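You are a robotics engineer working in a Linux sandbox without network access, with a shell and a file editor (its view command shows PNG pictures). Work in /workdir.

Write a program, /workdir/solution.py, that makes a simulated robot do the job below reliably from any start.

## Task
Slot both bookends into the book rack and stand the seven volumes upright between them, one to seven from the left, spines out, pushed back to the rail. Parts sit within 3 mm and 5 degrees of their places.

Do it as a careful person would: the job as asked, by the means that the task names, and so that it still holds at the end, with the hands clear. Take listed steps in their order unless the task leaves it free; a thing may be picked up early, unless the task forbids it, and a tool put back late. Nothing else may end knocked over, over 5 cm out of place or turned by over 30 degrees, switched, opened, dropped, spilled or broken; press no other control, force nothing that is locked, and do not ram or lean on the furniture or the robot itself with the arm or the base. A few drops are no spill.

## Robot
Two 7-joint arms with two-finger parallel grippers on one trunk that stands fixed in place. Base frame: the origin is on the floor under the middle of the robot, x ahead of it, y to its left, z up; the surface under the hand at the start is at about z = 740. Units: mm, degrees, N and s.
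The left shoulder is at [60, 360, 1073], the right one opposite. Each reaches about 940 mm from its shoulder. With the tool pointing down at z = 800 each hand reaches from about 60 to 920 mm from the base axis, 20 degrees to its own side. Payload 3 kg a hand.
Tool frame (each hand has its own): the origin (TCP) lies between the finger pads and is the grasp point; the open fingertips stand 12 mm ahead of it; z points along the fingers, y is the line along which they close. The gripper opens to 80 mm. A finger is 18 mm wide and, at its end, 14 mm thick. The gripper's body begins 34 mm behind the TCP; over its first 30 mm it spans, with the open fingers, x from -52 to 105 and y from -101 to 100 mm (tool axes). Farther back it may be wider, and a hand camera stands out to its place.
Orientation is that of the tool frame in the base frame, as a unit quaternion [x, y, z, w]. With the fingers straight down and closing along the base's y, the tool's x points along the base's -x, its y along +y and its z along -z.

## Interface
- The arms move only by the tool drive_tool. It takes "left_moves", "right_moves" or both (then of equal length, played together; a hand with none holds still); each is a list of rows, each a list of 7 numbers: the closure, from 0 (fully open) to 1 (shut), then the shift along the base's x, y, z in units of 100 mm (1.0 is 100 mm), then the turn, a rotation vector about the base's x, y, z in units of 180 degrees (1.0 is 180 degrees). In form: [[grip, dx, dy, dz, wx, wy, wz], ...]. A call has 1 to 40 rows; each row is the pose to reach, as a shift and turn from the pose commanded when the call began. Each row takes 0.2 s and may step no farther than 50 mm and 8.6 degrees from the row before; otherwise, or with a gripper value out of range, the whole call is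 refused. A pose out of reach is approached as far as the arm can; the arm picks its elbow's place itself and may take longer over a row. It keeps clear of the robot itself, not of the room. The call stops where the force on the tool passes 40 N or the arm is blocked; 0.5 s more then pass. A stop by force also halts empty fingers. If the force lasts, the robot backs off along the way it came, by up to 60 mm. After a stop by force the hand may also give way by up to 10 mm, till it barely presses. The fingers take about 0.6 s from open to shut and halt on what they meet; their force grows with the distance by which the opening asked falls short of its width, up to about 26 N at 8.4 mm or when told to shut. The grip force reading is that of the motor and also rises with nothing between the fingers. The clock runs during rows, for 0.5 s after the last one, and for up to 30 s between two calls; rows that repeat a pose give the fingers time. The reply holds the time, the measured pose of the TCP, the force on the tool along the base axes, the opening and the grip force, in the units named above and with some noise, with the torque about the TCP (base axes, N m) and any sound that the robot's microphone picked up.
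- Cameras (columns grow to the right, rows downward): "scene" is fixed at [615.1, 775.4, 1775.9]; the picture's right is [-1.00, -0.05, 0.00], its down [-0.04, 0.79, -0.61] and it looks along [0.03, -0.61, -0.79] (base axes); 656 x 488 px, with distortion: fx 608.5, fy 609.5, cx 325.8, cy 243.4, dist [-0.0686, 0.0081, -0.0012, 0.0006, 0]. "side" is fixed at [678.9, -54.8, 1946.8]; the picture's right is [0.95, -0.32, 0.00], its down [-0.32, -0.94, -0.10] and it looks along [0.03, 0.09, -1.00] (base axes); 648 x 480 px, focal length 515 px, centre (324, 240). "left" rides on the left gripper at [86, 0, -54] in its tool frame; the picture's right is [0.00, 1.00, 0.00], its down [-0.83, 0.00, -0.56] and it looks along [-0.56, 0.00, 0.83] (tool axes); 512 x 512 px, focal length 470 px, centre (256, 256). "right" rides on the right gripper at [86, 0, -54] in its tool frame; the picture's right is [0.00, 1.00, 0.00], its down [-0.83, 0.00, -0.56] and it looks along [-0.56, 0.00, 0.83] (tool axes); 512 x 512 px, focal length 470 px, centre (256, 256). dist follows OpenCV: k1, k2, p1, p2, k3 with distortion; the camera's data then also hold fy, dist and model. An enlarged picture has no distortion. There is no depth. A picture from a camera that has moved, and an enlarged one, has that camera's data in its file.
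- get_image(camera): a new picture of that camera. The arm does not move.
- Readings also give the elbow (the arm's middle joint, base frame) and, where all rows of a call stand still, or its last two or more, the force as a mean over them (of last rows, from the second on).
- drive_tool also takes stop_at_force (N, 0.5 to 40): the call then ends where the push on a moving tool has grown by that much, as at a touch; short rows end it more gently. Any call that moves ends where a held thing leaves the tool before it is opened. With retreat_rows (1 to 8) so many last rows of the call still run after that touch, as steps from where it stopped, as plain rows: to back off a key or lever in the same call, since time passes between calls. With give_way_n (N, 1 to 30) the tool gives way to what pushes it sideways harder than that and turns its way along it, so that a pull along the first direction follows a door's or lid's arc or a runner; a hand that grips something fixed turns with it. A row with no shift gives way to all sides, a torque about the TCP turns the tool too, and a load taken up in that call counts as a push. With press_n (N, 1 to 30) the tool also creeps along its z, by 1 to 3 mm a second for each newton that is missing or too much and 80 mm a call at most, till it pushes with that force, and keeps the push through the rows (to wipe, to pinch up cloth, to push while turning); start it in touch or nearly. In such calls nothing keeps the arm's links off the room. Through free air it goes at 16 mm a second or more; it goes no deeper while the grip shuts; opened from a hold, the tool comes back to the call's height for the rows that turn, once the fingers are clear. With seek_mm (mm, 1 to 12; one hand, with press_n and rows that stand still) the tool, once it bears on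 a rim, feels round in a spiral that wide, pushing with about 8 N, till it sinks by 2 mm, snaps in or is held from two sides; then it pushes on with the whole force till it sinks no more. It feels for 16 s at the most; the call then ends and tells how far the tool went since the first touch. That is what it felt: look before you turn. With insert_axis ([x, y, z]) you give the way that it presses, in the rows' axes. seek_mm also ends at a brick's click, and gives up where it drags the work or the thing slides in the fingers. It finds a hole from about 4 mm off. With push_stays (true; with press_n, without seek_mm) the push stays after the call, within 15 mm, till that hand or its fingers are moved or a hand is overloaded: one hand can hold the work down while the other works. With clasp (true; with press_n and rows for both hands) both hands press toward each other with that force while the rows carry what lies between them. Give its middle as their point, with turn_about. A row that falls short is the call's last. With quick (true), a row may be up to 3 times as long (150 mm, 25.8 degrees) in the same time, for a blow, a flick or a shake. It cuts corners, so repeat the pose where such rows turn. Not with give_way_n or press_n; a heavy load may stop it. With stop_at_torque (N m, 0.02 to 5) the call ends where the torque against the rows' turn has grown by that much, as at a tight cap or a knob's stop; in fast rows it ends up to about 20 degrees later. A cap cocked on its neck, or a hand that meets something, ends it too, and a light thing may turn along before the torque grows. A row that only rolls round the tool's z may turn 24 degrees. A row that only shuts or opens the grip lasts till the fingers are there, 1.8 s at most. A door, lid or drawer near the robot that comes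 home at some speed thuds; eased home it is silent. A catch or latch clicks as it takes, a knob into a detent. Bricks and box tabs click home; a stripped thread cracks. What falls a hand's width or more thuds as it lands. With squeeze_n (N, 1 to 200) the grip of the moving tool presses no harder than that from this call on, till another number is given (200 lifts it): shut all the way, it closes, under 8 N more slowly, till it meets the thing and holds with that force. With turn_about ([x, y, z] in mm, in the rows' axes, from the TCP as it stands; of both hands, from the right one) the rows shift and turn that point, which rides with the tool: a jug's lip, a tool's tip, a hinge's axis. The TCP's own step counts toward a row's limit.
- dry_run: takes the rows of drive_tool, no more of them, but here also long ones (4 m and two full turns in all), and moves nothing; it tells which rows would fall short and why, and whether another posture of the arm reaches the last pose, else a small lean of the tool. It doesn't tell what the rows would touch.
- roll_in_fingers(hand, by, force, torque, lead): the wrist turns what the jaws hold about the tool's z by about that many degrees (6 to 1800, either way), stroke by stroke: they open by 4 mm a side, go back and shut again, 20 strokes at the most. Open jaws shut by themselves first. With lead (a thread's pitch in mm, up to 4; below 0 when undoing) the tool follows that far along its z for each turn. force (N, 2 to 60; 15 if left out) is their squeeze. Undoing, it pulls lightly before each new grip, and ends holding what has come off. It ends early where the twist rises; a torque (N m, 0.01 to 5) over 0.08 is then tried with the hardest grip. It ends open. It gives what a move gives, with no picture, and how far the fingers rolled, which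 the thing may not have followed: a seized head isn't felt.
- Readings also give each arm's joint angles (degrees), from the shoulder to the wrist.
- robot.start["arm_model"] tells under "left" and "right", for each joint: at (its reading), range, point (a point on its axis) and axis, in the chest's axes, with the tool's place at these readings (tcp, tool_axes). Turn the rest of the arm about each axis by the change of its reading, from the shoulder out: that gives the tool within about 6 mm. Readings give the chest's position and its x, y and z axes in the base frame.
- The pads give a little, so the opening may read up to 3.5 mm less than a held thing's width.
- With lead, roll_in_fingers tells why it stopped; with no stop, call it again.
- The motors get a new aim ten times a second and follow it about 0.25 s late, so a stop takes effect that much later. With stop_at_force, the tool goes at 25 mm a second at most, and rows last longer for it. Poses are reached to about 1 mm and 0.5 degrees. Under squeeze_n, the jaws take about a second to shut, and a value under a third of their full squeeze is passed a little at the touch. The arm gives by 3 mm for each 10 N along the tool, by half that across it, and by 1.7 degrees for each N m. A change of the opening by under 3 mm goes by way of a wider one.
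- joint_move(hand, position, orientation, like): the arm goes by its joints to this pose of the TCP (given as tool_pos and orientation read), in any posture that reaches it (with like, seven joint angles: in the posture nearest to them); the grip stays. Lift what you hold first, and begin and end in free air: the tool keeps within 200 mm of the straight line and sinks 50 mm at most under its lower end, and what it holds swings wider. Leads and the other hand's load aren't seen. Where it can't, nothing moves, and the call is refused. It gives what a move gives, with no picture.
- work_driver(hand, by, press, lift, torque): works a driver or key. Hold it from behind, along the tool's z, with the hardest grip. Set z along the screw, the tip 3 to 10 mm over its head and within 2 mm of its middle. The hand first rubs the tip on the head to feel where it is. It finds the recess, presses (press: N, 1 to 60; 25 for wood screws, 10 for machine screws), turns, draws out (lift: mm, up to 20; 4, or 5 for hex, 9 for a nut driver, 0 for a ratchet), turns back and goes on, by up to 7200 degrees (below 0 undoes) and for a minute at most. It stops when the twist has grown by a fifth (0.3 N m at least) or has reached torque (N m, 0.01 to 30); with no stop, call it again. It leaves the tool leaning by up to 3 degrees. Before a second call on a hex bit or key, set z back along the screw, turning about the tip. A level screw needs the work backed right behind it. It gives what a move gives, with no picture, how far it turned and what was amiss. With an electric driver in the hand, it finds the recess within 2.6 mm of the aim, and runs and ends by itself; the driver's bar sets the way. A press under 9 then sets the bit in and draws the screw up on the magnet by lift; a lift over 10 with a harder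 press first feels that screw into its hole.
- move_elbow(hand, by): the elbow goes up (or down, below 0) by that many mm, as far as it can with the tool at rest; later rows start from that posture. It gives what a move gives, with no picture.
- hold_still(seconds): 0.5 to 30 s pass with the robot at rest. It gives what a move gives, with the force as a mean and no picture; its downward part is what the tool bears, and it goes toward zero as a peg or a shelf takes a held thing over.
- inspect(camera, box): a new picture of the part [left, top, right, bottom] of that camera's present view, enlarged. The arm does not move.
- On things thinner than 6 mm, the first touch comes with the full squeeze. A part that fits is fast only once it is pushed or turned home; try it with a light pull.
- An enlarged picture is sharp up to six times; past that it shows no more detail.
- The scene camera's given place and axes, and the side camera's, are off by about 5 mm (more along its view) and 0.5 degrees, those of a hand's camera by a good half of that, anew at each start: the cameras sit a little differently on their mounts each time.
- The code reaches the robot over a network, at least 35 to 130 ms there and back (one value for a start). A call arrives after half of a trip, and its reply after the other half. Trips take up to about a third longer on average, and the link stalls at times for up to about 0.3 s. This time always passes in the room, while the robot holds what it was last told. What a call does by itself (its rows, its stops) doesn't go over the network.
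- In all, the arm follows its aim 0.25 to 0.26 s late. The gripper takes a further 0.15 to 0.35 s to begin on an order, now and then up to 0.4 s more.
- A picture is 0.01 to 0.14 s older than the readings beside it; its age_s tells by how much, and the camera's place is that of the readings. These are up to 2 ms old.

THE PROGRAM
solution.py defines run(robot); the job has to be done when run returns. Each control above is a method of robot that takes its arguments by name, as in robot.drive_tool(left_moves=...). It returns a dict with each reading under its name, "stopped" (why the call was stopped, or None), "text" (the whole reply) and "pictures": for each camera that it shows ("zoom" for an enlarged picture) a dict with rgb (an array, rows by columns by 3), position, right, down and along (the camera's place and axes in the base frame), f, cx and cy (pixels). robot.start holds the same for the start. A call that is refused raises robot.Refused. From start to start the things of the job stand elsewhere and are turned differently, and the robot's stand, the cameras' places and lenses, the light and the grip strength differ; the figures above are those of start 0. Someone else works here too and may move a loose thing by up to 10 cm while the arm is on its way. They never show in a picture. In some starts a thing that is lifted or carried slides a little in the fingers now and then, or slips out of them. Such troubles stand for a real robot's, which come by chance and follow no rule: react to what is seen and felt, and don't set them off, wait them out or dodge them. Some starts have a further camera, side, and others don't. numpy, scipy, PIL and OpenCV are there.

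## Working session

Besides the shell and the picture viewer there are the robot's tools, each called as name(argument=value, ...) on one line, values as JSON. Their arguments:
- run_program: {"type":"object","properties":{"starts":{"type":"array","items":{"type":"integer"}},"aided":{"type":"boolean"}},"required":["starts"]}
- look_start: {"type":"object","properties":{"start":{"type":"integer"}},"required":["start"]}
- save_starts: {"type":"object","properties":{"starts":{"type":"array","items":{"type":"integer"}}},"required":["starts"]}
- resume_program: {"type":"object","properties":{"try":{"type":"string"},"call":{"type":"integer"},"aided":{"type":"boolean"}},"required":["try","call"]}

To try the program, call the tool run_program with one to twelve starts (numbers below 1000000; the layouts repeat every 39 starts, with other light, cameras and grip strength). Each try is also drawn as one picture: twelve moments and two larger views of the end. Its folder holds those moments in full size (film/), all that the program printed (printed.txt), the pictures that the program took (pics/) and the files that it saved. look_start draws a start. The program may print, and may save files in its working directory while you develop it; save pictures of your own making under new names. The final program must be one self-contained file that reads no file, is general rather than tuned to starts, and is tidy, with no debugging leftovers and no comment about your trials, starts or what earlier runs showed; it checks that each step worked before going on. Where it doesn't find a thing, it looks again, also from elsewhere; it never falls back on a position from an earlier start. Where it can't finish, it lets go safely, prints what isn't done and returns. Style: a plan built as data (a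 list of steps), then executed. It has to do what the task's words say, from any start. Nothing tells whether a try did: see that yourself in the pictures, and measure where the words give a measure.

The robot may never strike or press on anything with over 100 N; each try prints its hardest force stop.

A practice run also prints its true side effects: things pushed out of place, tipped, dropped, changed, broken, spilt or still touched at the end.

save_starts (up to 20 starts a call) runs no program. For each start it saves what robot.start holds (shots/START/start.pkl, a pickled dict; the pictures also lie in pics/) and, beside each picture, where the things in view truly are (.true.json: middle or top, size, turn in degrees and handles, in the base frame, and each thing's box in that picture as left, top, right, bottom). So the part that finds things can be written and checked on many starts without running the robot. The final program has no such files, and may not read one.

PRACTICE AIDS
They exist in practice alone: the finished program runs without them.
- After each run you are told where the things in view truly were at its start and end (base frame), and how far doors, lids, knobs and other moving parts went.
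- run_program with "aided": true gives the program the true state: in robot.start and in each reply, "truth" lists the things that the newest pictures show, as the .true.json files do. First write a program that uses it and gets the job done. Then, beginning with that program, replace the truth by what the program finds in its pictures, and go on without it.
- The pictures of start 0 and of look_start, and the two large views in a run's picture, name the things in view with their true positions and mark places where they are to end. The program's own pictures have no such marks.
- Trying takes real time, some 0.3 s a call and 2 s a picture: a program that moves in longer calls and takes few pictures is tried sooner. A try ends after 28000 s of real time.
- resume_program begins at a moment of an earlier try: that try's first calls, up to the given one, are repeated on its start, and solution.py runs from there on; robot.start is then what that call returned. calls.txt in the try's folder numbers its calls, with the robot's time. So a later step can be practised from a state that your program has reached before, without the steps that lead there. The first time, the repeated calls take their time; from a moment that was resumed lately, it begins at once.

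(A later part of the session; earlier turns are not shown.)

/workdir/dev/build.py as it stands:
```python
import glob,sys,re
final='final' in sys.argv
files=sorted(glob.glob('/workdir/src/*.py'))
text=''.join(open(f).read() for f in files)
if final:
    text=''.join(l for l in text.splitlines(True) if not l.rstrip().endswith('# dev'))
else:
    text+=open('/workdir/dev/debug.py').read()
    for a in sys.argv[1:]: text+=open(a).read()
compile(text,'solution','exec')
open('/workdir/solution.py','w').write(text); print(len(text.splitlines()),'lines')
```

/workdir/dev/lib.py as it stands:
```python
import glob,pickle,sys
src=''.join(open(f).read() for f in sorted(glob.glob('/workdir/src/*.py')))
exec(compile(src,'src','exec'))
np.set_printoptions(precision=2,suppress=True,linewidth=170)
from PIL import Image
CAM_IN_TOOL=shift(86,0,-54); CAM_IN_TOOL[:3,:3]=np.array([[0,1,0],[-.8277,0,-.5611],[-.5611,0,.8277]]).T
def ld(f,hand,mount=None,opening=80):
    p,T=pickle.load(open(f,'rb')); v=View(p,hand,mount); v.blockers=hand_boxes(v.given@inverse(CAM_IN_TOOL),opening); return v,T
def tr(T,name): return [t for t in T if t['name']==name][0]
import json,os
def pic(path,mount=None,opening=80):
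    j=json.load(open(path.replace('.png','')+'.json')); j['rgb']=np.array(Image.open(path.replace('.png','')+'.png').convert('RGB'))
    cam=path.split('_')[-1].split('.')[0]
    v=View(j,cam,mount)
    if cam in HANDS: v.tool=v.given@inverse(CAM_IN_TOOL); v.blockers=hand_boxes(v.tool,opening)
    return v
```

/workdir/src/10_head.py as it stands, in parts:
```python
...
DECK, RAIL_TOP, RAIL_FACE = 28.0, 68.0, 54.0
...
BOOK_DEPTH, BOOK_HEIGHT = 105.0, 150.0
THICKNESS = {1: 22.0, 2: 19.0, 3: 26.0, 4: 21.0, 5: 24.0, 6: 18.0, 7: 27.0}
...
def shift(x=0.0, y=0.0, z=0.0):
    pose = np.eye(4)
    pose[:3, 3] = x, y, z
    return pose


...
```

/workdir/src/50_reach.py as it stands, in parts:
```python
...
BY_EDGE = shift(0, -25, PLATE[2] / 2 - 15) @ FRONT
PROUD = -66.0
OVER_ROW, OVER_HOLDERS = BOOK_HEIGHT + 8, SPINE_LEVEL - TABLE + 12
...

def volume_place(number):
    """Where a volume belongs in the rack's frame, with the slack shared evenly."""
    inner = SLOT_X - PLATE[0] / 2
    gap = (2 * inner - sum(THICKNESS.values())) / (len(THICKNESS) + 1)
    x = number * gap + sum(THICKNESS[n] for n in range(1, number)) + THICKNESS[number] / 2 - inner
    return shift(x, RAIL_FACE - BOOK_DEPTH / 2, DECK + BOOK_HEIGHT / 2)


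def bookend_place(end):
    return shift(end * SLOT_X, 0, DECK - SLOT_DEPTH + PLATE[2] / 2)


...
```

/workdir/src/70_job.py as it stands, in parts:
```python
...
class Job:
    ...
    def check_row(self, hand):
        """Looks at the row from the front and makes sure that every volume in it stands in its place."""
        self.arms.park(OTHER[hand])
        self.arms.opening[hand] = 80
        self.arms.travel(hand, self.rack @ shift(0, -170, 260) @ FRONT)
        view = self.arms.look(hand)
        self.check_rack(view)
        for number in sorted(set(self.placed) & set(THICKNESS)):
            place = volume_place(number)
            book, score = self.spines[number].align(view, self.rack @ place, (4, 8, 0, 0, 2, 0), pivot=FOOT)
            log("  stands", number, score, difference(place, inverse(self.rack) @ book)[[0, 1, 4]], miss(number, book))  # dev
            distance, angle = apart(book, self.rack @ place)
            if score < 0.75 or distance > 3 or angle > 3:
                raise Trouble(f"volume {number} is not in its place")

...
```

View /workdir/pics/a.png

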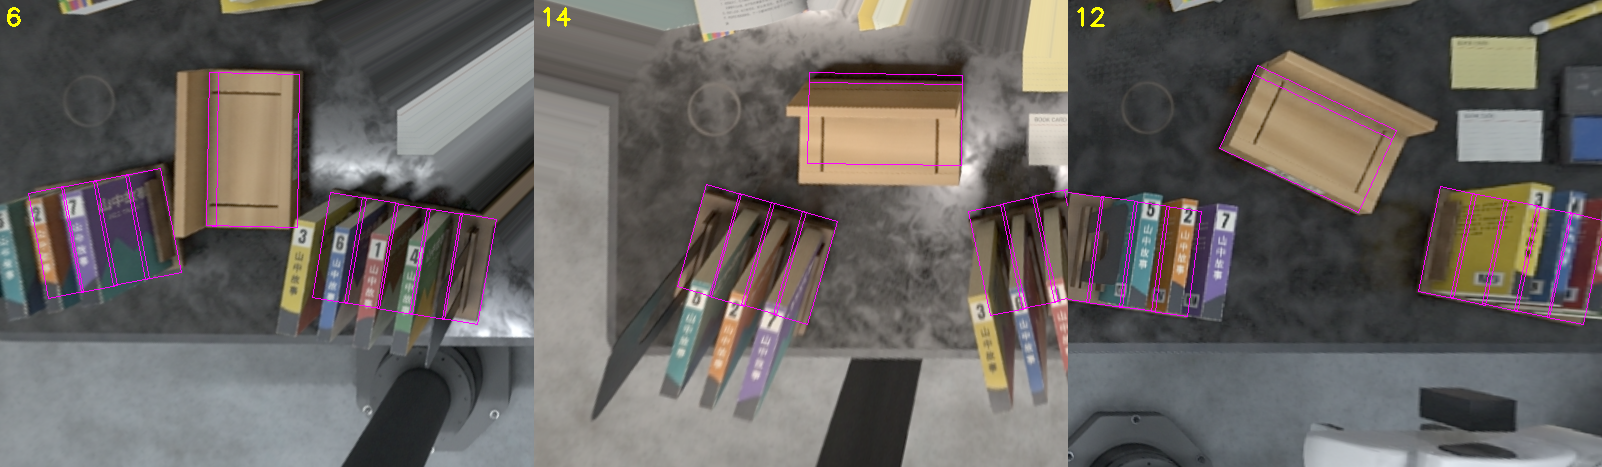

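```bash
cd /workdir; python - <<'EOF'
p='src/50_reach.py'
s=open(p).read()
old=s[s.index('def volume_place'):s.index('def bookend_place')]
new='''def volume_place(number):
    """Where a volume belongs in the rack's frame: in a row that is centred between the slots."""
    widths = np.array(list(THICKNESS.values())) + GAP
    x = widths[:number].sum() - widths[number - 1] / 2 - widths.sum() / 2
    return shift(x, RAIL_FACE - BOOK_DEPTH / 2, DECK + BOOK_HEIGHT / 2)


'''
s=s.replace(old,new).replace('PROUD = -66.0','PROUD, GAP = -66.0, 0.5')
open(p,'w').write(s)
p='src/70_job.py'
s=open(p).read()
s=s.replace('distance > 3 or angle > 3','distance > 4.5 or angle > 3')
open(p,'w').write(s)
EOF
python dev/build.py; python -c "
exec(open('dev/lib.py').read()); print([volume_place(n)[0,3] for n in range(1,8)])"
```

```text
1367 lines
[np.float64(-69.0), np.float64(-48.0), np.float64(-25.0), np.float64(-1.0), np.float64(22.0), np.float64(43.5), np.float64(66.5)]
```

run_program(starts=[83,90,94,98,101,108,109,111,112,113,89,105], aided=true)

```text
start 83: the program ran to its end; ended at 364 s after 187 calls; force stops 0; side effects: set bookend left on the floor; picture: runs/018_start83/film.png
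truly, at the start (base frame, mm): book rack middle [839.0, 56.0, 774.0], turned 20.0 degrees; slot-in bookend middle [722.0, 354.0, 830.0], turned -88.0 degrees; teal volume middle [723.0, 303.0, 800.0], turned -88.0 degrees; orange volume middle [725.0, 254.0, 800.0], turned -88.0 degrees; purple volume middle [727.0, 205.0, 800.0], turned -88.0 degrees; yellow volume middle [697.0, -140.0, 800.0], turned -86.0 degrees; blue volume middle [700.0, -189.0, 800.0], turned -86.0 degrees; red volume middle [704.0, -237.0, 800.0], turned -86.0 degrees; green volume middle [707.0, -286.0, 800.0], turned -86.0 degrees; slot-in bookend middle [711.0, -337.0, 830.0], turned -86.0 degrees; long book holder middle [704.0, -237.0, 755.0], turned -86.0 degrees; small book holder middle [724.0, 278.0, 755.0], turned -88.0 degrees; book card middle [900.0, -255.0, 740.0]
truly, at the end (base frame, mm): book rack middle [698.0, 35.0, 774.0], turned -90.0 degrees; slot-in bookend middle [983.0, 868.0, 1.0], turned 165.0 degrees; teal volume middle [724.0, 303.0, 800.0], turned -88.0 degrees; orange volume middle [725.0, 254.0, 800.0], turned -88.0 degrees; purple volume middle [727.0, 205.0, 800.0], turned -88.0 degrees; yellow volume middle [697.0, -140.0, 800.0], turned -86.0 degrees; blue volume middle [700.0, -189.0, 800.0], turned -86.0 degrees; red volume middle [704.0, -237.0, 800.0], turned -86.0 degrees; green volume middle [707.0, -286.0, 800.0], turned -86.0 degrees; slot-in bookend middle [711.0, -337.0, 830.0], turned -86.0 degrees; small book holder middle [724.0, 278.0, 755.0], turned -88.0 degrees
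truly, parts that move: open book front half turns from 0 (shut) to 190 (open) degrees: 200.8 at the start, 200.8 to 200.8 on the way, 200.8 at the end; workbook cover turns from 0 (shut) to 175 (open) degrees: -0 at the start, -0 to -0 on the way, -0 at the end; open book front binding turns from -3 (shut) to 46 (open) degrees: 40.6 at the start, 40.6 to 40.6 on the way, 40.6 at the end; bookkeeping textbook cover turns from 0 (shut) to 175 (open) degrees: -0 at the start, -0 to -0 on the way, -0 at the end
slot the left bookend: the left hand was stopped: stopped in row 5 (left hand): the held thing left the tool; the
slot the left bookend: the bookend on the left is not to be seen
slot the left bookend: the bookend on the left is not to be seen
Not done: slot the left bookend, slot the right bookend, stand volume 1, stand volume 2, stand volume 3, stand volume 4, stand volume 5, stand volume 6, stand volume 7, set the left bookend upright, set the right bookend upright, check the row, take the hands away

start 90: the program ran to its end; ended at 748 s after 421 calls; force stops 0; side effects: set bookend right is still touched; picture: runs/018_start90/film.png
truly, at the start (base frame, mm): book rack middle [841.0, 40.0, 774.0], turned -115.0 degrees; slot-in bookend middle [679.0, 384.0, 830.0], turned -98.0 degrees; teal volume middle [672.0, 334.0, 800.0], turned -98.0 degrees; orange volume middle [665.0, 285.0, 800.0], turned -98.0 degrees; purple volume middle [658.0, 237.0, 800.0], turned -98.0 degrees; yellow volume middle [686.0, -169.0, 800.0], turned -102.0 degrees; blue volume middle [676.0, -217.0, 800.0], turned -102.0 degrees; red volume middle [667.0, -265.0, 800.0], turned -102.0 degrees; green volume middle [657.0, -313.0, 800.0],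 turned -102.0 degrees; slot-in bookend middle [647.0, -363.0, 830.0], turned -102.0 degrees; long book holder middle [667.0, -265.0, 755.0], turned -102.0 degrees; small book holder middle [669.0, 310.0, 755.0], turned -98.0 degrees; book card middle [850.0, -255.0, 740.0]; ink pad middle [880.0, -400.0, 748.0], turned -90.0 degrees
truly, at the end (base frame, mm): book rack middle [691.0, 56.0, 774.0], turned -90.0 degrees; slot-in bookend middle [691.0, 138.0, 830.0], turned -90.0 degrees; teal volume middle [672.0, 334.0, 800.0], turned -98.0 degrees; orange volume middle [665.0, 285.0, 800.0], turned -98.0 degrees; purple volume middle [658.0, 237.0, 800.0], turned -98.0 degrees; yellow volume middle [671.0, -167.0, 800.0], turned -101.0 degrees; blue volume middle [676.0, -217.0, 800.0], turned -102.0 degrees; red volume middle [667.0, -265.0, 800.0], turned -102.0 degrees; green volume middle [657.0, -313.0, 800.0], turned -102.0 degrees; slot-in bookend middle [691.0, -25.0, 861.0], turned -90.0 degrees; long book holder middle [667.0, -265.0, 755.0], turned -102.0 degrees; book card middle [850.0, -255.0, 740.0]; small book holder middle [669.0, 310.0, 755.0], turned -98.0 degrees; book card middle [960.0, -245.0, 740.0]
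truly, parts that move: open book front half turns from 0 (shut) to 190 (open) degrees: 200.8 at the start, 200.8 to 200.8 on the way, 200.8 at the end; workbook cover turns from 0 (shut) to 175 (open) degrees: -0 at the start, -0 to -0 on the way, -0 at the end; open book front binding turns from -3 (shut) to 46 (open) degrees: 40.6 at the start, 40.6 to 40.6 on the way, 40.6 at the end; open book back binding turns from -3 (shut) to 46 (open) degrees: 40.6 at the start, 40.6 to 40.6 on the way, 40.6 at the end; essay book cover turns from 0 (shut) to 175 (open) degrees: -0 at the start, -0 to -0 on the way, -0 at the end; psychology book cover turns from 0 (shut) to 175 (open) degrees: -0 at the start, -0 to -0 on the way, -0 at the end; bookkeeping textbook cover turns from 0 (shut) to 175 (open) degrees: -0 at the start, -0 to -0 on the way, -0 at the end
slot the left bookend: the left bookend does not go into its slot
slot the left bookend: the left bookend does not go into its slot
slot the right bookend: the right bookend does not go into its slot
slot the right bookend: the right bookend does not go into its slot
slot the right bookend: the right bookend does not go into its slot
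Not done: slot the right bookend, stand volume 1, stand volume 2, stand volume 3, stand volume 4, stand volume 5, stand volume 6, stand volume 7, set the left bookend upright, set the right bookend upright, check the row, take the hands away

start 94: the program ran to its end; ended at 609 s after 304 calls; force stops 0; side effects: set bookend right is still touched; picture: runs/018_start94/film.png
truly, at the start (base frame, mm): book rack middle [833.0, 83.0, 774.0], turned -108.0 degrees; slot-in bookend middle [792.0, 428.0, 830.0], turned -79.0 degrees; teal volume middle [802.0, 378.0, 800.0], turned -79.0 degrees; orange volume middle [811.0, 330.0, 800.0], turned -79.0 degrees; purple volume middle [821.0, 282.0, 800.0], turned -79.0 degrees; yellow volume middle [675.0, -101.0, 800.0], turned -87.0 degrees; blue volume middle [678.0, -150.0, 800.0], turned -87.0 degrees; red volume middle [680.0, -199.0, 800.0], turned -87.0 degrees; green volume middle [682.0, -248.0, 800.0], turned -87.0 degrees; slot-in bookend middle [684.0, -299.0, 830.0], turned -87.0 degrees; long book holder middle [680.0, -199.0, 755.0], turned -87.0 degrees; book card middle [900.0, -205.0, 740.0]; ink pad middle [930.0, -350.0, 748.0], turned -90.0 degrees; rubber stamp middle [900.0, -450.0, 779.0], turned -82.0 degrees
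truly, at the end (base frame, mm): book rack middle [703.0, 69.0, 774.0], turned -85.0 degrees; slot-in bookend middle [696.0, 153.0, 830.0], turned -85.0 degrees; teal volume middle [802.0, 378.0, 800.0], turned -79.0 degrees; orange volume middle [700.0, 117.0, 843.0], turned -85.0 degrees; purple volume middle [821.0, 282.0, 800.0], turned -79.0 degrees; yellow volume middle [675.0, -101.0, 800.0], turned -87.0 degrees; blue volume middle [678.0, -150.0, 800.0], turned -87.0 degrees; red volume middle [698.0, 138.0, 843.0], turned -86.0 degrees; green volume middle [682.0, -248.0, 800.0], turned -87.0 degrees; slot-in bookend middle [709.0, -12.0, 830.0], turned -85.0 degrees; long book holder middle [680.0, -199.0, 755.0], turned -87.0 degrees; book card middle [900.0, -205.0, 740.0]; ink pad middle [930.0, -350.0, 748.0], turned -90.0 degrees; book card middle [1010.0, -195.0, 740.0]; rubber stamp middle [900.0, -450.0, 779.0], turned -82.0 degrees
truly, parts that move: open book front half turns from 0 (shut) to 190 (open) degrees: 200.8 at the start, 200.8 to 200.8 on the way, 200.8 at the end; workbook cover turns from 0 (shut) to 175 (open) degrees: -0 at the start, -0 to -0 on the way, -0 at the end; open book front binding turns from -3 (shut) to 46 (open) degrees: 40.6 at the start, 40.6 to 40.6 on the way, 40.6 at the end; open book back binding turns from -3 (shut) to 46 (open) degrees: 40.6 at the start, 40.6 to 40.6 on the way, 40.6 at the end; psychology book cover turns from 0 (shut) to 175 (open) degrees: -0 at the start, -0 to -0 on the way, -0 at the end; dictionary cover turns from 0 (shut) to 175 (open) degrees: -0 at the start, -0 to -0 on the way, -0 at the end; bookkeeping textbook cover turns from 0 (shut) to 175 (open) degrees: -0 at the start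, -0 to -0 on the way, -0 at the end; teal textbook cover turns from 0 (shut) to 175 (open) degrees: -0 at the start, -0 to -0 on the way, -0 at the end
stand volume 3: the right hand did not get what it reached for
stand volume 3: the right hand did not get what it reached for
stand volume 3: the right hand did not get what it reached for
Not done: stand volume 3, stand volume 4, stand volume 5, stand volume 6, stand volume 7, set the left bookend upright, set the right bookend upright, check the row, take the hands away

start 98: the program ran to its end; ended at 948 s after 478 calls; force stops 3, the hardest at 40 N; side effects: set volume is still touched; picture: runs/018_start98/film.png
truly, at the start (base frame, mm): book rack middle [808.0, -58.0, 774.0], turned -84.0 degrees; slot-in bookend middle [723.0, 267.0, 830.0], turned -87.0 degrees; teal volume middle [725.0, 216.0, 800.0], turned -87.0 degrees; orange volume middle [728.0, 167.0, 800.0], turned -87.0 degrees; purple volume middle [730.0, 118.0, 800.0], turned -87.0 degrees; yellow volume middle [694.0, -249.0, 800.0], turned -109.0 degrees; blue volume middle [679.0, -296.0, 800.0], turned -109.0 degrees; red volume middle [663.0, -342.0, 800.0], turned -109.0 degrees; green volume middle [647.0, -388.0, 800.0], turned -109.0 degrees; slot-in bookend middle [631.0, -437.0, 830.0], turned -109.0 degrees; small book holder middle [727.0, 191.0, 755.0], turned -87.0 degrees
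truly, at the end (base frame, mm): book rack middle [729.0, -57.0, 774.0], turned -106.0 degrees; slot-in bookend middle [753.0, 24.0, 830.0], turned -106.0 degrees; teal volume middle [724.0, -79.0, 843.0], turned -106.0 degrees; orange volume middle [744.0, -11.0, 843.0], turned -107.0 degrees; purple volume middle [730.0, 118.0, 800.0], turned -87.0 degrees; yellow volume middle [737.0, -33.0, 843.0], turned -106.0 degrees; blue volume middle [717.0, -100.0, 843.0], turned -106.0 degrees; red volume middle [750.0, 9.0, 843.0], turned -107.0 degrees; green volume middle [729.0, -57.0, 843.0], turned -106.0 degrees; slot-in bookend middle [705.0, -138.0, 830.0], turned -106.0 degrees; small book holder middle [727.0, 191.0, 755.0], turned -87.0 degrees; workbook cover middle [1157.0, 111.0, 797.0], turned to -0.0 degrees (shut 0.0, open 175.0); open book front half middle [1168.0, 99.0, 850.0], turned to 200.8 degrees (shut 0.0, open 190.0); workbook middle [1158.0, 108.0, 784.0], turned -73.0 degrees; long book holder middle [663.0, -342.0, 755.0], turned -109.0 degrees
truly, parts that move: open book front half turns from 0 (shut) to 190 (open) degrees: 200.8 at the start, 200.8 to 200.8 on the way, 200.8 at the end; workbook cover turns from 0 (shut) to 175 (open) degrees: -0 at the start, -0 to -0 on the way, -0 at the end; open book front binding turns from -3 (shut) to 46 (open) degrees: 40.6 at the start, 40.6 to 40.6 on the way, 40.6 at the end; teal textbook cover turns from 0 (shut) to 175 (open) degrees: -0 at the start, -0 to -0 on the way, -0 at the end; essay book cover turns from 0 (shut) to 175 (open) degrees: -0 at the start, -0 to -0 on the way, -0 at the end; psychology book cover turns from 0 (shut) to 175 (open) degrees: -0 at the start, -0 to -0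 on the way, -0 at the end; bookkeeping textbook cover turns from 0 (shut) to 175 (open) degrees: -0 at the start, -0 to -0 on the way, -0 at the end
stand volume 7: the left hand was stopped: stopped in row 4 (left hand): the force on the tool passed its 
stand volume 7: the left hand was stopped: stopped in row 4 (left hand): the force on the tool passed its 
stand volume 7: the left hand was stopped: stopped in row 4 (left hand): the force on the tool passed its 
Not done: stand volume 7, set the left bookend upright, set the right bookend upright, check the row, take the hands away

start 101: the program ran to its end; ended at 673 s after 342 calls; force stops 0; side effects: set volume is still touched; picture: runs/018_start101/film.png
truly, at the start (base frame, mm): book rack middle [814.0, 38.0, 774.0], turned -96.0 degrees; slot-in bookend middle [727.0, 367.0, 830.0], turned -93.0 degrees; teal volume middle [724.0, 316.0, 800.0], turned -93.0 degrees; orange volume middle [721.0, 267.0, 800.0], turned -93.0 degrees; purple volume middle [719.0, 218.0, 800.0], turned -93.0 degrees; yellow volume middle [801.0, -147.0, 800.0], turned -95.0 degrees; blue volume middle [797.0, -196.0, 800.0], turned -95.0 degrees; red volume middle [794.0, -244.0, 800.0], turned -95.0 degrees; green volume middle [790.0, -293.0, 800.0], turned -95.0 degrees; slot-in bookend middle [786.0, -344.0, 830.0], turned -95.0 degrees; small book holder middle [723.0, 292.0, 755.0], turned -93.0 degrees; long book holder middle [794.0, -244.0, 755.0], turned -95.0 degrees
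truly, at the end (base frame, mm): book rack middle [745.0, 27.0, 774.0], turned -80.0 degrees; slot-in bookend middle [731.0, 109.0, 830.0], turned -80.0 degrees; teal volume middle [724.0, 316.0, 800.0], turned -93.0 degrees; orange volume middle [738.0, 68.0, 843.0], turned -74.0 degrees; purple volume middle [719.0, 218.0, 800.0], turned -93.0 degrees; yellow volume middle [673.0, 34.0, 979.0], turned -80.0 degrees; blue volume middle [797.0, -196.0, 800.0], turned -95.0 degrees; red volume middle [734.0, 96.0, 843.0], turned -80.0 degrees; green volume middle [790.0, -293.0, 800.0], turned -95.0 degrees; slot-in bookend middle [758.0, -53.0, 830.0], turned -80.0 degrees; small book holder middle [723.0, 292.0, 755.0], turned -93.0 degrees; long book holder middle [794.0, -245.0, 755.0], turned -95.0 degrees
truly, parts that move: open book front half turns from 0 (shut) to 190 (open) degrees: 200.8 at the start, 200.8 to 200.8 on the way, 200.8 at the end; open book front binding turns from -3 (shut) to 46 (open) degrees: 40.6 at the start, 40.6 to 40.6 on the way, 40.6 at the end; workbook cover turns from 0 (shut) to 175 (open) degrees: -0 at the start, -0 to -0 on the way, -0 at the end; bookkeeping textbook cover turns from 0 (shut) to 175 (open) degrees: -0 at the start, -0 to -0 on the way, -0 at the end
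slot the right bookend: the right bookend does not go into its slot
stand volume 3: volume 3 is not seen in the left hand
stand volume 3: volume 3 is not seen in the left hand
stand volume 3: volume 3 is not seen in the left hand
Not done: stand volume 3, stand volume 4, stand volume 5, stand volume 6, stand volume 7, set the left bookend upright, set the right bookend upright, check the row, take the hands away

start 108: the program ran to its end; ended at 655 s after 327 calls; force stops 0; side effects: set bookend right is still touched; picture: runs/018_start108/film.png
truly, at the start (base frame, mm): book rack middle [712.0, -32.0, 774.0], turned -5.0 degrees; slot-in bookend middle [692.0, 258.0, 830.0], turned -111.0 degrees; teal volume middle [674.0, 210.0, 800.0], turned -111.0 degrees; orange volume middle [657.0, 164.0, 800.0], turned -111.0 degrees; purple volume middle [639.0, 118.0, 800.0], turned -111.0 degrees; yellow volume middle [629.0, -220.0, 800.0], turned -86.0 degrees; blue volume middle [632.0, -269.0, 800.0], turned -86.0 degrees; red volume middle [636.0, -318.0, 800.0], turned -86.0 degrees; green volume middle [639.0, -367.0, 800.0], turned -86.0 degrees; slot-in bookend middle [642.0, -418.0, 830.0], turned -86.0 degrees; long book holder middle [636.0, -318.0, 755.0], turned -86.0 degrees; small book holder middle [665.0, 187.0, 755.0], turned -111.0 degrees; book card middle [850.0, -355.0, 740.0]
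truly, at the end (base frame, mm): book rack middle [592.0, -54.0, 774.0], turned -90.0 degrees; slot-in bookend middle [592.0, 30.0, 830.0], turned -90.0 degrees; teal volume middle [674.0, 210.0, 800.0], turned -111.0 degrees; orange volume middle [593.0, -6.0, 843.0], turned -90.0 degrees; purple volume middle [639.0, 118.0, 800.0], turned -111.0 degrees; yellow volume middle [629.0, -220.0, 800.0], turned -86.0 degrees; blue volume middle [632.0, -269.0, 800.0], turned -86.0 degrees; red volume middle [594.0, 15.0, 843.0], turned -91.0 degrees; green volume middle [639.0, -367.0, 800.0], turned -86.0 degrees; slot-in bookend middle [591.0, -138.0, 830.0], turned -90.0 degrees; long book holder middle [636.0, -318.0, 755.0], turned -86.0 degrees; book card middle [850.0, -355.0, 740.0]; book card middle [960.0, -345.0, 740.0]; ink pad middle [880.0, -500.0, 748.0], turned -90.0 degrees; small book holder middle [665.0, 187.0, 755.0], turned -111.0 degrees
truly, parts that move: open book front half turns from 0 (shut) to 190 (open) degrees: 200.8 at the start, 200.8 to 200.8 on the way, 200.8 at the end; open book front binding turns from -3 (shut) to 46 (open) degrees: 40.6 at the start, 40.6 to 40.6 on the way, 40.6 at the end; workbook cover turns from 0 (shut) to 175 (open) degrees: -0 at the start, -0 to -0 on the way, -0 at the end; bookkeeping textbook cover turns from 0 (shut) to 175 (open) degrees: -0 at the start, -0 to -0 on the way, -0 at the end; essay book cover turns from 0 (shut) to 175 (open) degrees: -0 at the start, -0 to -0 on the way, -0 at the end; open book back binding turns from -3 (shut) to 46 (open) degrees: 40.6 at the start, 40.6 to 40.6 on the way, 40.6 at the end
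stand volume 3: the right hand did not get what it reached for
stand volume 3: the right hand did not get what it reached for
stand volume 3: the right hand did not get what it reached for
Not done: stand volume 3, stand volume 4, stand volume 5, stand volume 6, stand volume 7, set the left bookend upright, set the right bookend upright, check the row, take the hands away

start 109: the program ran to its end; ended at 1015 s after 489 calls; force stops 0; side effects: none; picture: runs/018_start109/film.png
truly, at the start (base frame, mm): book rack middle [659.0, -98.0, 774.0], turned -22.0 degrees; slot-in bookend middle [711.0, 218.0, 830.0], turned -74.0 degrees; teal volume middle [725.0, 169.0, 800.0], turned -74.0 degrees; orange volume middle [738.0, 122.0, 800.0], turned -74.0 degrees; purple volume middle [752.0, 75.0, 800.0], turned -74.0 degrees; yellow volume middle [564.0, -290.0, 800.0], turned -80.0 degrees; blue volume middle [573.0, -339.0, 800.0], turned -80.0 degrees; red volume middle [581.0, -387.0, 800.0], turned -80.0 degrees; green volume middle [590.0, -435.0, 800.0], turned -80.0 degrees; slot-in bookend middle [598.0, -485.0, 830.0], turned -80.0 degrees; long book holder middle [581.0, -387.0, 755.0], turned -80.0 degrees; small book holder middle [732.0, 145.0, 755.0], turned -74.0 degrees; book card middle [750.0, -355.0, 740.0]; ink pad middle [780.0, -500.0, 748.0], turned -90.0 degrees; rubber stamp middle [750.0, -600.0, 779.0], turned -82.0 degrees
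truly, at the end (base frame, mm): book rack middle [612.0, -28.0, 774.0], turned -25.0 degrees; slot-in bookend middle [537.0, 6.0, 830.0], turned -25.0 degrees; teal volume middle [632.0, -36.0, 843.0], turned -25.0 degrees; orange volume middle [569.0, -7.0, 843.0], turned -25.0 degrees; purple volume middle [672.0, -57.0, 843.0], turned -25.0 degrees; yellow volume middle [589.0, -17.0, 843.0], turned -24.0 degrees; blue volume middle [652.0, -45.0, 843.0], turned -24.0 degrees; red volume middle [549.0, 2.0, 843.0], turned -24.0 degrees; green volume middle [611.0, -26.0, 843.0], turned -25.0 degrees; slot-in bookend middle [689.0, -63.0, 830.0], turned -25.0 degrees; long book holder middle [581.0, -387.0, 755.0], turned -80.0 degrees
truly, parts that move: teal textbook cover turns from 0 (shut) to 175 (open) degrees: -0 at the start, -0 to -0 on the way, -0 at the end; open book front half turns from 0 (shut) to 190 (open) degrees: 200.8 at the start, 200.8 to 200.8 on the way, 200.8 at the end; workbook cover turns from 0 (shut) to 175 (open) degrees: -0 at the start, -0 to -0 on the way, -0 at the end; essay book cover turns from 0 (shut) to 175 (open) degrees: -0 at the start, -0 to -0 on the way, -0 at the end; open book front binding turns from -3 (shut) to 46 (open) degrees: 40.6 at the start, 40.6 to 40.6 on the way, 40.6 at the end; geography book cover turns from 0 (shut) to 175 (open) degrees: -0 at the start, -0 to -0 on the way, -0 at the end; open book back binding turns from -3 (shut) to 46 (open) degrees: 40.6 at the start, 40.6 to 40.6 on the way, 40.6 at the end; bookkeeping textbook cover turns from 0 (shut) to 175 (open) degrees: -0 at the start, -0 to -0 on the way, -0 at the end
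Done.

start 111: the program ran to its end; ended at 602 s after 299 calls; force stops 0; side effects: none; picture: runs/018_start111/film.png
truly, at the start (base frame, mm): book rack middle [704.0, 44.0, 774.0], turned 160.0 degrees; slot-in bookend middle [744.0, 348.0, 830.0], turned -95.0 degrees; teal volume middle [740.0, 297.0, 800.0], turned -95.0 degrees; orange volume middle [735.0, 248.0, 800.0], turned -95.0 degrees; purple volume middle [730.0, 200.0, 800.0], turned -95.0 degrees; yellow volume middle [705.0, -102.0, 800.0], turned -90.0 degrees; blue volume middle [706.0, -151.0, 800.0], turned -90.0 degrees; red volume middle [706.0, -200.0, 800.0], turned -90.0 degrees; green volume middle [706.0, -249.0, 800.0], turned -90.0 degrees; slot-in bookend middle [707.0, -300.0, 830.0], turned -90.0 degrees; long book holder middle [706.0, -200.0, 755.0], turned -90.0 degrees; small book holder middle [737.0, 273.0, 755.0], turned -95.0 degrees; book card middle [850.0, -255.0, 740.0]
truly, at the end (base frame, mm): book rack middle [656.0, 10.0, 774.0], turned -177.0 degrees; slot-in bookend middle [741.0, 15.0, 830.0], turned -177.0 degrees; teal volume middle [740.0, 297.0, 800.0], turned -95.0 degrees; orange volume middle [703.0, 39.0, 843.0], turned -176.0 degrees; purple volume middle [730.0, 200.0, 800.0], turned -95.0 degrees; yellow volume middle [705.0, -102.0, 800.0], turned -90.0 degrees; blue volume middle [706.0, -151.0, 800.0], turned -90.0 degrees; red volume middle [726.0, 15.0, 843.0], turned -177.0 degrees; green volume middle [706.0, -249.0, 800.0], turned -90.0 degrees; slot-in bookend middle [572.0, 5.0, 830.0], turned -177.0 degrees; small book holder middle [737.0, 273.0, 755.0], turned -95.0 degrees; long book holder middle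 [706.0, -200.0, 755.0], turned -90.0 degrees
truly, parts that move: open book front half turns from 0 (shut) to 190 (open) degrees: 200.8 at the start, 200.8 to 200.8 on the way, 200.8 at the end; workbook cover turns from 0 (shut) to 175 (open) degrees: -0 at the start, -0 to -0 on the way, -0 at the end; open book front binding turns from -3 (shut) to 46 (open) degrees: 40.6 at the start, 40.6 to 40.6 on the way, 40.6 at the end; essay book cover turns from 0 (shut) to 175 (open) degrees: -0 at the start, -0 to -0 on the way, -0 at the end; bookkeeping textbook cover turns from 0 (shut) to 175 (open) degrees: -0 at the start, -0 to -0 on the way, -0 at the end; psychology book cover turns from 0 (shut) to 175 (open) degrees: -0 at the start, -0 to -0 on the way, -0 at the end
stand volume 2: the right hand does not reach [698. 117. 886.]
stand volume 2: the right hand does not reach [695. 119. 965.]
stand volume 2: the right hand does not reach [ 699.  117. 1075.]
Not done: stand volume 2, stand volume 3, stand volume 4, stand volume 5, stand volume 6, stand volume 7, set the left bookend upright, set the right bookend upright, check the row, take the hands away

start 112: the program ran to its end; ended at 2197 s after 1182 calls; force stops 0; side effects: set volume is still touched; picture: runs/018_start112/film.png
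truly, at the start (base frame, mm): book rack middle [834.0, 25.0, 774.0], turned -80.0 degrees; slot-in bookend middle [755.0, 370.0, 830.0], turned -91.0 degrees; teal volume middle [755.0, 319.0, 800.0], turned -91.0 degrees; orange volume middle [754.0, 270.0, 800.0], turned -91.0 degrees; purple volume middle [753.0, 221.0, 800.0], turned -91.0 degrees; yellow volume middle [734.0, -192.0, 800.0], turned -94.0 degrees; blue volume middle [731.0, -241.0, 800.0], turned -94.0 degrees; red volume middle [728.0, -290.0, 800.0], turned -94.0 degrees; green volume middle [725.0, -339.0, 800.0], turned -94.0 degrees; slot-in bookend middle [722.0, -390.0, 830.0], turned -94.0 degrees; small book holder middle [754.0, 295.0, 755.0], turned -91.0 degrees; long book holder middle [728.0, -290.0, 755.0], turned -94.0 degrees
truly, at the end (base frame, mm): book rack middle [712.0, -12.0, 774.0], turned -85.0 degrees; slot-in bookend middle [703.0, 72.0, 830.0], turned -85.0 degrees; teal volume middle [715.0, -34.0, 843.0], turned -85.0 degrees; orange volume middle [708.0, 36.0, 843.0], turned -84.0 degrees; purple volume middle [690.0, -84.0, 988.0], turned -84.0 degrees; yellow volume middle [710.0, 13.0, 843.0], turned -85.0 degrees; blue volume middle [717.0, -55.0, 843.0], turned -85.0 degrees; red volume middle [706.0, 57.0, 843.0], turned -85.0 degrees; green volume middle [712.0, -11.0, 843.0], turned -85.0 degrees; slot-in bookend middle [719.0, -92.0, 830.0], turned -85.0 degrees; long book holder middle [728.0, -290.0, 755.0], turned -94.0 degrees; book card middle [900.0, -255.0, 740.0]
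truly, parts that move: open book front half turns from 0 (shut) to 190 (open) degrees: 200.8 at the start, 200.8 to 200.8 on the way, 200.8 at the end; open book front binding turns from -3 (shut) to 46 (open) degrees: 40.6 at the start, 40.6 to 40.6 on the way, 40.6 at the end; workbook cover turns from 0 (shut) to 175 (open) degrees: -0 at the start, -0 to -0 on the way, -0 at the end; open book back binding turns from -3 (shut) to 46 (open) degrees: 40.6 at the start, 40.6 to 40.6 on the way, 40.6 at the end; dictionary cover turns from 0 (shut) to 175 (open) degrees: -0 at the start, -0 to -0 on the way, -0 at the end; bookkeeping textbook cover turns from 0 (shut) to 175 (open) degrees: -0 at the start, -0 to -0 on the way, -0 at the end
set the rack within reach: the rack cannot be brought within reach of both hands
set the rack within reach: the rack cannot be brought within reach of both hands
stand volume 7: volume 7 met something on its way down
stand volume 7: volume 7 met something on its way down
stand volume 7: volume 7 met something on its way down
Not done: stand volume 7, set the left bookend upright, set the right bookend upright, check the row, take the hands away

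start 113: the program ran to its end; ended at 1125 s after 557 calls; force stops 0; side effects: none; picture: runs/018_start113/film.png
truly, at the start (base frame, mm): book rack middle [864.0, 21.0, 774.0], turned 71.0 degrees; slot-in bookend middle [710.0, 366.0, 830.0], turned -73.0 degrees; teal volume middle [725.0, 317.0, 800.0], turned -73.0 degrees; orange volume middle [739.0, 270.0, 800.0], turned -73.0 degrees; purple volume middle [753.0, 224.0, 800.0], turned -73.0 degrees; yellow volume middle [634.0, -184.0, 800.0], turned -77.0 degrees; blue volume middle [646.0, -232.0, 800.0], turned -77.0 degrees; red volume middle [657.0, -280.0, 800.0], turned -77.0 degrees; green volume middle [669.0, -327.0, 800.0], turned -77.0 degrees; slot-in bookend middle [680.0, -377.0, 830.0], turned -77.0 degrees; long book holder middle [657.0, -280.0, 755.0], turned -77.0 degrees; small book holder middle [732.0, 294.0, 755.0], turned -73.0 degrees; book card middle [850.0, -255.0, 740.0]; ink pad middle [880.0, -400.0, 748.0], turned -90.0 degrees
truly, at the end (base frame, mm): book rack middle [699.0, 25.0, 774.0], turned -90.0 degrees; slot-in bookend middle [699.0, 108.0, 830.0], turned -90.0 degrees; teal volume middle [700.0, 4.0, 843.0], turned -90.0 degrees; orange volume middle [700.0, 74.0, 843.0], turned -90.0 degrees; purple volume middle [698.0, -41.0, 843.0], turned -90.0 degrees; yellow volume middle [700.0, 50.0, 843.0], turned -90.0 degrees; blue volume middle [700.0, -18.0, 843.0], turned -90.0 degrees; red volume middle [700.0, 95.0, 843.0], turned -90.0 degrees; green volume middle [700.0, 27.0, 843.0], turned -90.0 degrees; slot-in bookend middle [699.0, -59.0, 830.0], turned -90.0 degrees
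truly, parts that move: essay book cover turns from 0 (shut) to 175 (open) degrees: -0 at the start, -0 to -0 on the way, -0 at the end; open book front half turns from 0 (shut) to 190 (open) degrees: 200.8 at the start, 200.8 to 200.8 on the way, 200.8 at the end; open book front binding turns from -3 (shut) to 46 (open) degrees: 40.6 at the start, 40.6 to 40.6 on the way, 40.6 at the end; workbook cover turns from 0 (shut) to 175 (open) degrees: -0 at the start, -0 to -0 on the way, -0 at the end; teal textbook cover turns from 0 (shut) to 175 (open) degrees: -0 at the start, -0 to -0 on the way, -0 at the end; bookkeeping textbook cover turns from 0 (shut) to 175 (open) degrees: -0 at the start, -0 to -0 on the way, -0 at the end; psychology book cover turns from 0 (shut) to 175 (open) degrees: -0 at the start, -0 to -0 on the way, -0 at the end; geography book cover turns from 0 (shut) to 175 (open) degrees: -0 at the start, -0 to -0 on the way, -0 at the end
Done.

start 89: the program ran to its end; ended at 976 s after 500 calls; force stops 1, the hardest at 40 N; side effects: set volume is still touched; picture: runs/018_start89/film.png
truly, at the start (base frame, mm): book rack middle [813.0, -41.0, 774.0], turned 152.0 degrees; slot-in bookend middle [766.0, 286.0, 830.0], turned -89.0 degrees; teal volume middle [767.0, 235.0, 800.0], turned -89.0 degrees; orange volume middle [768.0, 186.0, 800.0], turned -89.0 degrees; purple volume middle [768.0, 137.0, 800.0], turned -89.0 degrees; yellow volume middle [789.0, -279.0, 800.0], turned -89.0 degrees; blue volume middle [789.0, -328.0, 800.0], turned -89.0 degrees; red volume middle [790.0, -377.0, 800.0], turned -89.0 degrees; green volume middle [790.0, -426.0, 800.0], turned -89.0 degrees; slot-in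 bookend middle [791.0, -477.0, 830.0], turned -89.0 degrees; long book holder middle [790.0, -377.0, 755.0], turned -89.0 degrees
truly, at the end (base frame, mm): book rack middle [718.0, -30.0, 774.0], turned -90.0 degrees; slot-in bookend middle [718.0, 52.0, 830.0], turned -90.0 degrees; teal volume middle [719.0, -53.0, 843.0], turned -90.0 degrees; orange volume middle [719.0, 18.0, 843.0], turned -90.0 degrees; purple volume middle [768.0, 137.0, 800.0], turned -89.0 degrees; yellow volume middle [719.0, -5.0, 843.0], turned -90.0 degrees; blue volume middle [718.0, -75.0, 843.0], turned -90.0 degrees; red volume middle [719.0, 39.0, 843.0], turned -90.0 degrees; green volume middle [719.0, -30.0, 843.0], turned -90.0 degrees; slot-in bookend middle [717.0, -115.0, 830.0], turned -90.0 degrees; small book holder middle [767.0, 211.0, 755.0], turned -89.0 degrees
stand volume 7: the left hand was stopped: stopped in row 4 (left hand): the force on the tool passed its 
stand volume 7: the left hand does not reach [768. 137. 877.]
stand volume 7: the left hand does not reach [768. 137. 877.]
Not done: stand volume 7, set the left bookend upright, set the right bookend upright, check the row, take the hands away

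start 105: the program ran to its end; ended at 538 s after 263 calls; force stops 1, the hardest at 40 N; side effects: set bookend right is still touched; picture: runs/018_start105/film.png
truly, at the start (base frame, mm): book rack middle [820.0, 7.0, 774.0], turned -173.0 degrees; slot-in bookend middle [745.0, 308.0, 830.0], turned -115.0 degrees; teal volume middle [724.0, 262.0, 800.0], turned -115.0 degrees; orange volume middle [704.0, 218.0, 800.0], turned -115.0 degrees; purple volume middle [683.0, 173.0, 800.0], turned -115.0 degrees; yellow volume middle [684.0, -201.0, 800.0], turned -80.0 degrees; blue volume middle [693.0, -250.0, 800.0], turned -80.0 degrees; red volume middle [701.0, -298.0, 800.0], turned -80.0 degrees; green volume middle [710.0, -346.0, 800.0], turned -80.0 degrees; slot-in bookend middle [719.0, -396.0, 830.0], turned -80.0 degrees; small book holder middle [714.0, 240.0, 755.0], turned -115.0 degrees; long book holder middle [701.0, -298.0, 755.0], turned -80.0 degrees
truly, at the end (base frame, mm): book rack middle [681.0, -28.0, 774.0], turned -80.0 degrees; slot-in bookend middle [665.0, 55.0, 830.0], turned -80.0 degrees; teal volume middle [724.0, 262.0, 800.0], turned -115.0 degrees; orange volume middle [673.0, 20.0, 843.0], turned -80.0 degrees; purple volume middle [683.0, 173.0, 800.0], turned -115.0 degrees; yellow volume middle [684.0, -201.0, 800.0], turned -80.0 degrees; blue volume middle [693.0, -250.0, 800.0], turned -80.0 degrees; red volume middle [669.0, 41.0, 843.0], turned -80.0 degrees; green volume middle [710.0, -346.0, 800.0], turned -80.0 degrees; slot-in bookend middle [695.0, -107.0, 830.0], turned -80.0 degrees; long book holder middle [701.0, -298.0, 755.0], turned -80.0 degrees; book card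 middle [900.0, -305.0, 740.0]; ink pad middle [930.0, -450.0, 748.0], turned -90.0 degrees; book card middle [1010.0, -295.0, 740.0]; rubber stamp middle [900.0, -550.0, 779.0], turned -82.0 degrees
truly, parts that move: open book front half turns from 0 (shut) to 190 (open) degrees: 200.8 at the start, 200.8 to 200.8 on the way, 200.8 at the end; workbook cover turns from 0 (shut) to 175 (open) degrees: -0 at the start, -0 to -0 on the way, -0 at the end; open book front binding turns from -3 (shut) to 46 (open) degrees: 40.6 at the start, 40.6 to 40.6 on the way, 40.6 at the end; essay book cover turns from 0 (shut) to 175 (open) degrees: -0 at the start, -0 to -0 on the way, -0 at the end; bookkeeping textbook cover turns from 0 (shut) to 175 (open) degrees: -0 at the start, -0 to -0 on the way, -0 at the end
stand volume 3: the right hand was stopped: stopped in row 4 (right hand): the force on the tool passed it
stand volume 3: the right hand did not get what it reached for
stand volume 3: the right hand did not get what it reached for
Not done: stand volume 3, stand volume 4, stand volume 5, stand volume 6, stand volume 7, set the left bookend upright, set the right bookend upright, check the row, take the hands away
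```

```bash
cd /workdir
tail -22 runs/018_start83/log.txt | cut -c1-260; grep -n -B12 -A2 "held thing" runs/018_start83/replies.txt | cut -c1-200
```

```text
[149 c74] move rack left lift [ 0. 61. 55.] [ 0.4  0.  -0.9] [700.  35. 865. -90.]
[171 c80]   rail True 14.60 [-0.1, -0.7, -13.9] [0.6 0.  0.2]
[207 c85]   down True [697.4  34.6 739.8 -89.6] 14.60 [0.4, -1.7, -10.4] [0.23, -0.41, 0.1]
[235 c103] measure 6 [697.1  34.8 740.  -89.6] 1.00 1.00 MISS [-0.9 -0.2  0. ] yaw 0.4 tilt 0 [-0.4  1.2 -2.5 -0.1  0.1  0.2] [-0.7  3.6  0.5  0.  -0.1 -0. ]
[235 c103] == slot the left bookend
[246 c108] bookend left 25.14 MISS [-0.2 -0.7  0.5] yaw -0.2 tilt 1
[258 c115]   take left 0.20 1.80 [0.3, -1.9, 0.3] [-0.3, 0.0, 0.09]
[264 c119] STOP stopped in row 5 (left hand): the held thing left the tool; the commanded pose is now the measured one
[264 c119] TROUBLE the left hand was stopped: stopped in row 5 (left hand): the held thing left the tool; the commanded pose is now the measured one
[265 c121] SOUND ['heard: thud, thud']
[295 c141] measure 6 [697.   35.  740.  -89.6] 0.99 1.00 MISS [-1.  0.  0.] yaw 0.4 tilt 0 [-0.3  0.8 -2.5 -0.1  0.2  0.1] [-0.3  3.6  0.1  0.  -0.2 -0. ]
[307 c147] bookend left 13.40 MISS [  9.  691.7   0.5] yaw -2.2 tilt 1
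[309 c149] bookend left 14.81 MISS [  1.2 686.1   0.5] yaw -2.2 tilt 1
[314 c152] bookend left 14.26 MISS [  6.8 488.6   0.5] yaw -2.1 tilt 1
[316 c154] bookend left 14.46 MISS [  8.1 495.    0.5] yaw -2.1 tilt 1
[316 c154] TROUBLE the bookend on the left is not to be seen
[344 c174] measure 6 [697.2  34.8 740.  -89.6] 0.98 1.00 MISS [-0.8 -0.2  0. ] yaw 0.4 tilt 0 [-0.3  0.8 -2.5 -0.1  0.1  0.2] [-0.9  3.6  0.5  0.  -0.1  0. ]
[354 c179] bookend left 13.22 MISS [  8.8 691.2   0.5] yaw -2.2 tilt 1
[356 c181] bookend left 14.89 MISS [  1.7 685.6   0.5] yaw -2.2 tilt 1
[361 c184] bookend left 13.73 MISS [  6.6 488.6   0.5] yaw -2.1 tilt 1
[363 c186] bookend left 14.39 MISS [  7.9 495.    0.5] yaw -2.1 tilt 1
[363 c186] TROUBLE the bookend on the left is not to be seen
107-107 246.1 drive_tool  ('l', 11, [721.1, 392.3, 1028.7], 'w', 80.1, 0.1, 'F', [0.7, 0.6, -0.4], 'T', [-0.01, 0.04, 0.0]) 
108-108 None get_image left 
109-109 249.2 drive_tool  ('l', 11, [694.8, 352.7, 1031.0], 'w', 30.8, 0.1, 'F', [0.1, 0.3, -0.5], 'T', [0.0, 0.0, 0.02]) 
110-110 250.6 drive_tool  ('l', 4, [697.6, 351.8, 930.3], 'w', 30.8, 0.1, 'F', [-0.1, -0.1, -0.4], 'T', [0.02, -0.02, 0.02]) 
111-111 251.3 drive_tool  ('l', 1, [697.6, 354.4, 931.5], 'w', 30.8, 0.1, 'F', [-0.5, 0.9, 1.5], 'T', [-0.03, 0.03, -0.03]) 
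112-112 252.1 drive_tool  ('l', 1, [697.6, 354.4, 931.5], 'w', 30.8, 0.1, 'F', [0.5, 0.3, -0.5], 'T', [0.04, -0.03, 0.01]) 
113-113 252.8 drive_tool  ('l', 1, [696.6, 353.5, 931.7], 'w', 30.8, 0.0, 'F', [0.4, 0.5, 0.6], 'T', [-0.03, -0.04, 0.0]) 
114-114 256.8 drive_tool  ('l', 17, [696.5, 354.5, 898.2], 'w', 30.8, 0.0, 'F', [0.5, 0.6, 0.4], 'T', [0.0, 0.02, -0.01]) 
115-115 258.5 drive_tool  ('l', 4, [696.7, 353.5, 898.2], 'w', 1.8, 37.7, 'F', [0.3, -1.9, 0.3], 'T', [-0.3, 0.0, 0.09]) 
116-116 260.3 drive_tool  ('l', 6, [696.8, 354.6, 938.9], 'w', 1.7, 37.7, 'F', [0.3, -0.4, -0.7], 'T', [-0.09, 0.05, -0.02]) 
117-117 261.1 move_elbow  
118-118 262.7 drive_tool  ('l', 5, [695.9, 355.2, 1021.3], 'w', 1.7, 38.0, 'F', [-0.2, -0.1, -2.3], 'T', [0.03, 0.07, 0.02]) 
119:119 264.2 drive_tool  ('l', 12, [687.6, 271.0, 1022.9], 'w', 0.1, 26.0, 'F', [1.4, -0.1, 0.1], 'T', [0.13, -0.01, 0.04]) stopped in row 5 (left hand): the held thing left the tool; the comman
120-120 None get_image scene 
121-121 265.1 move_elbow  
```

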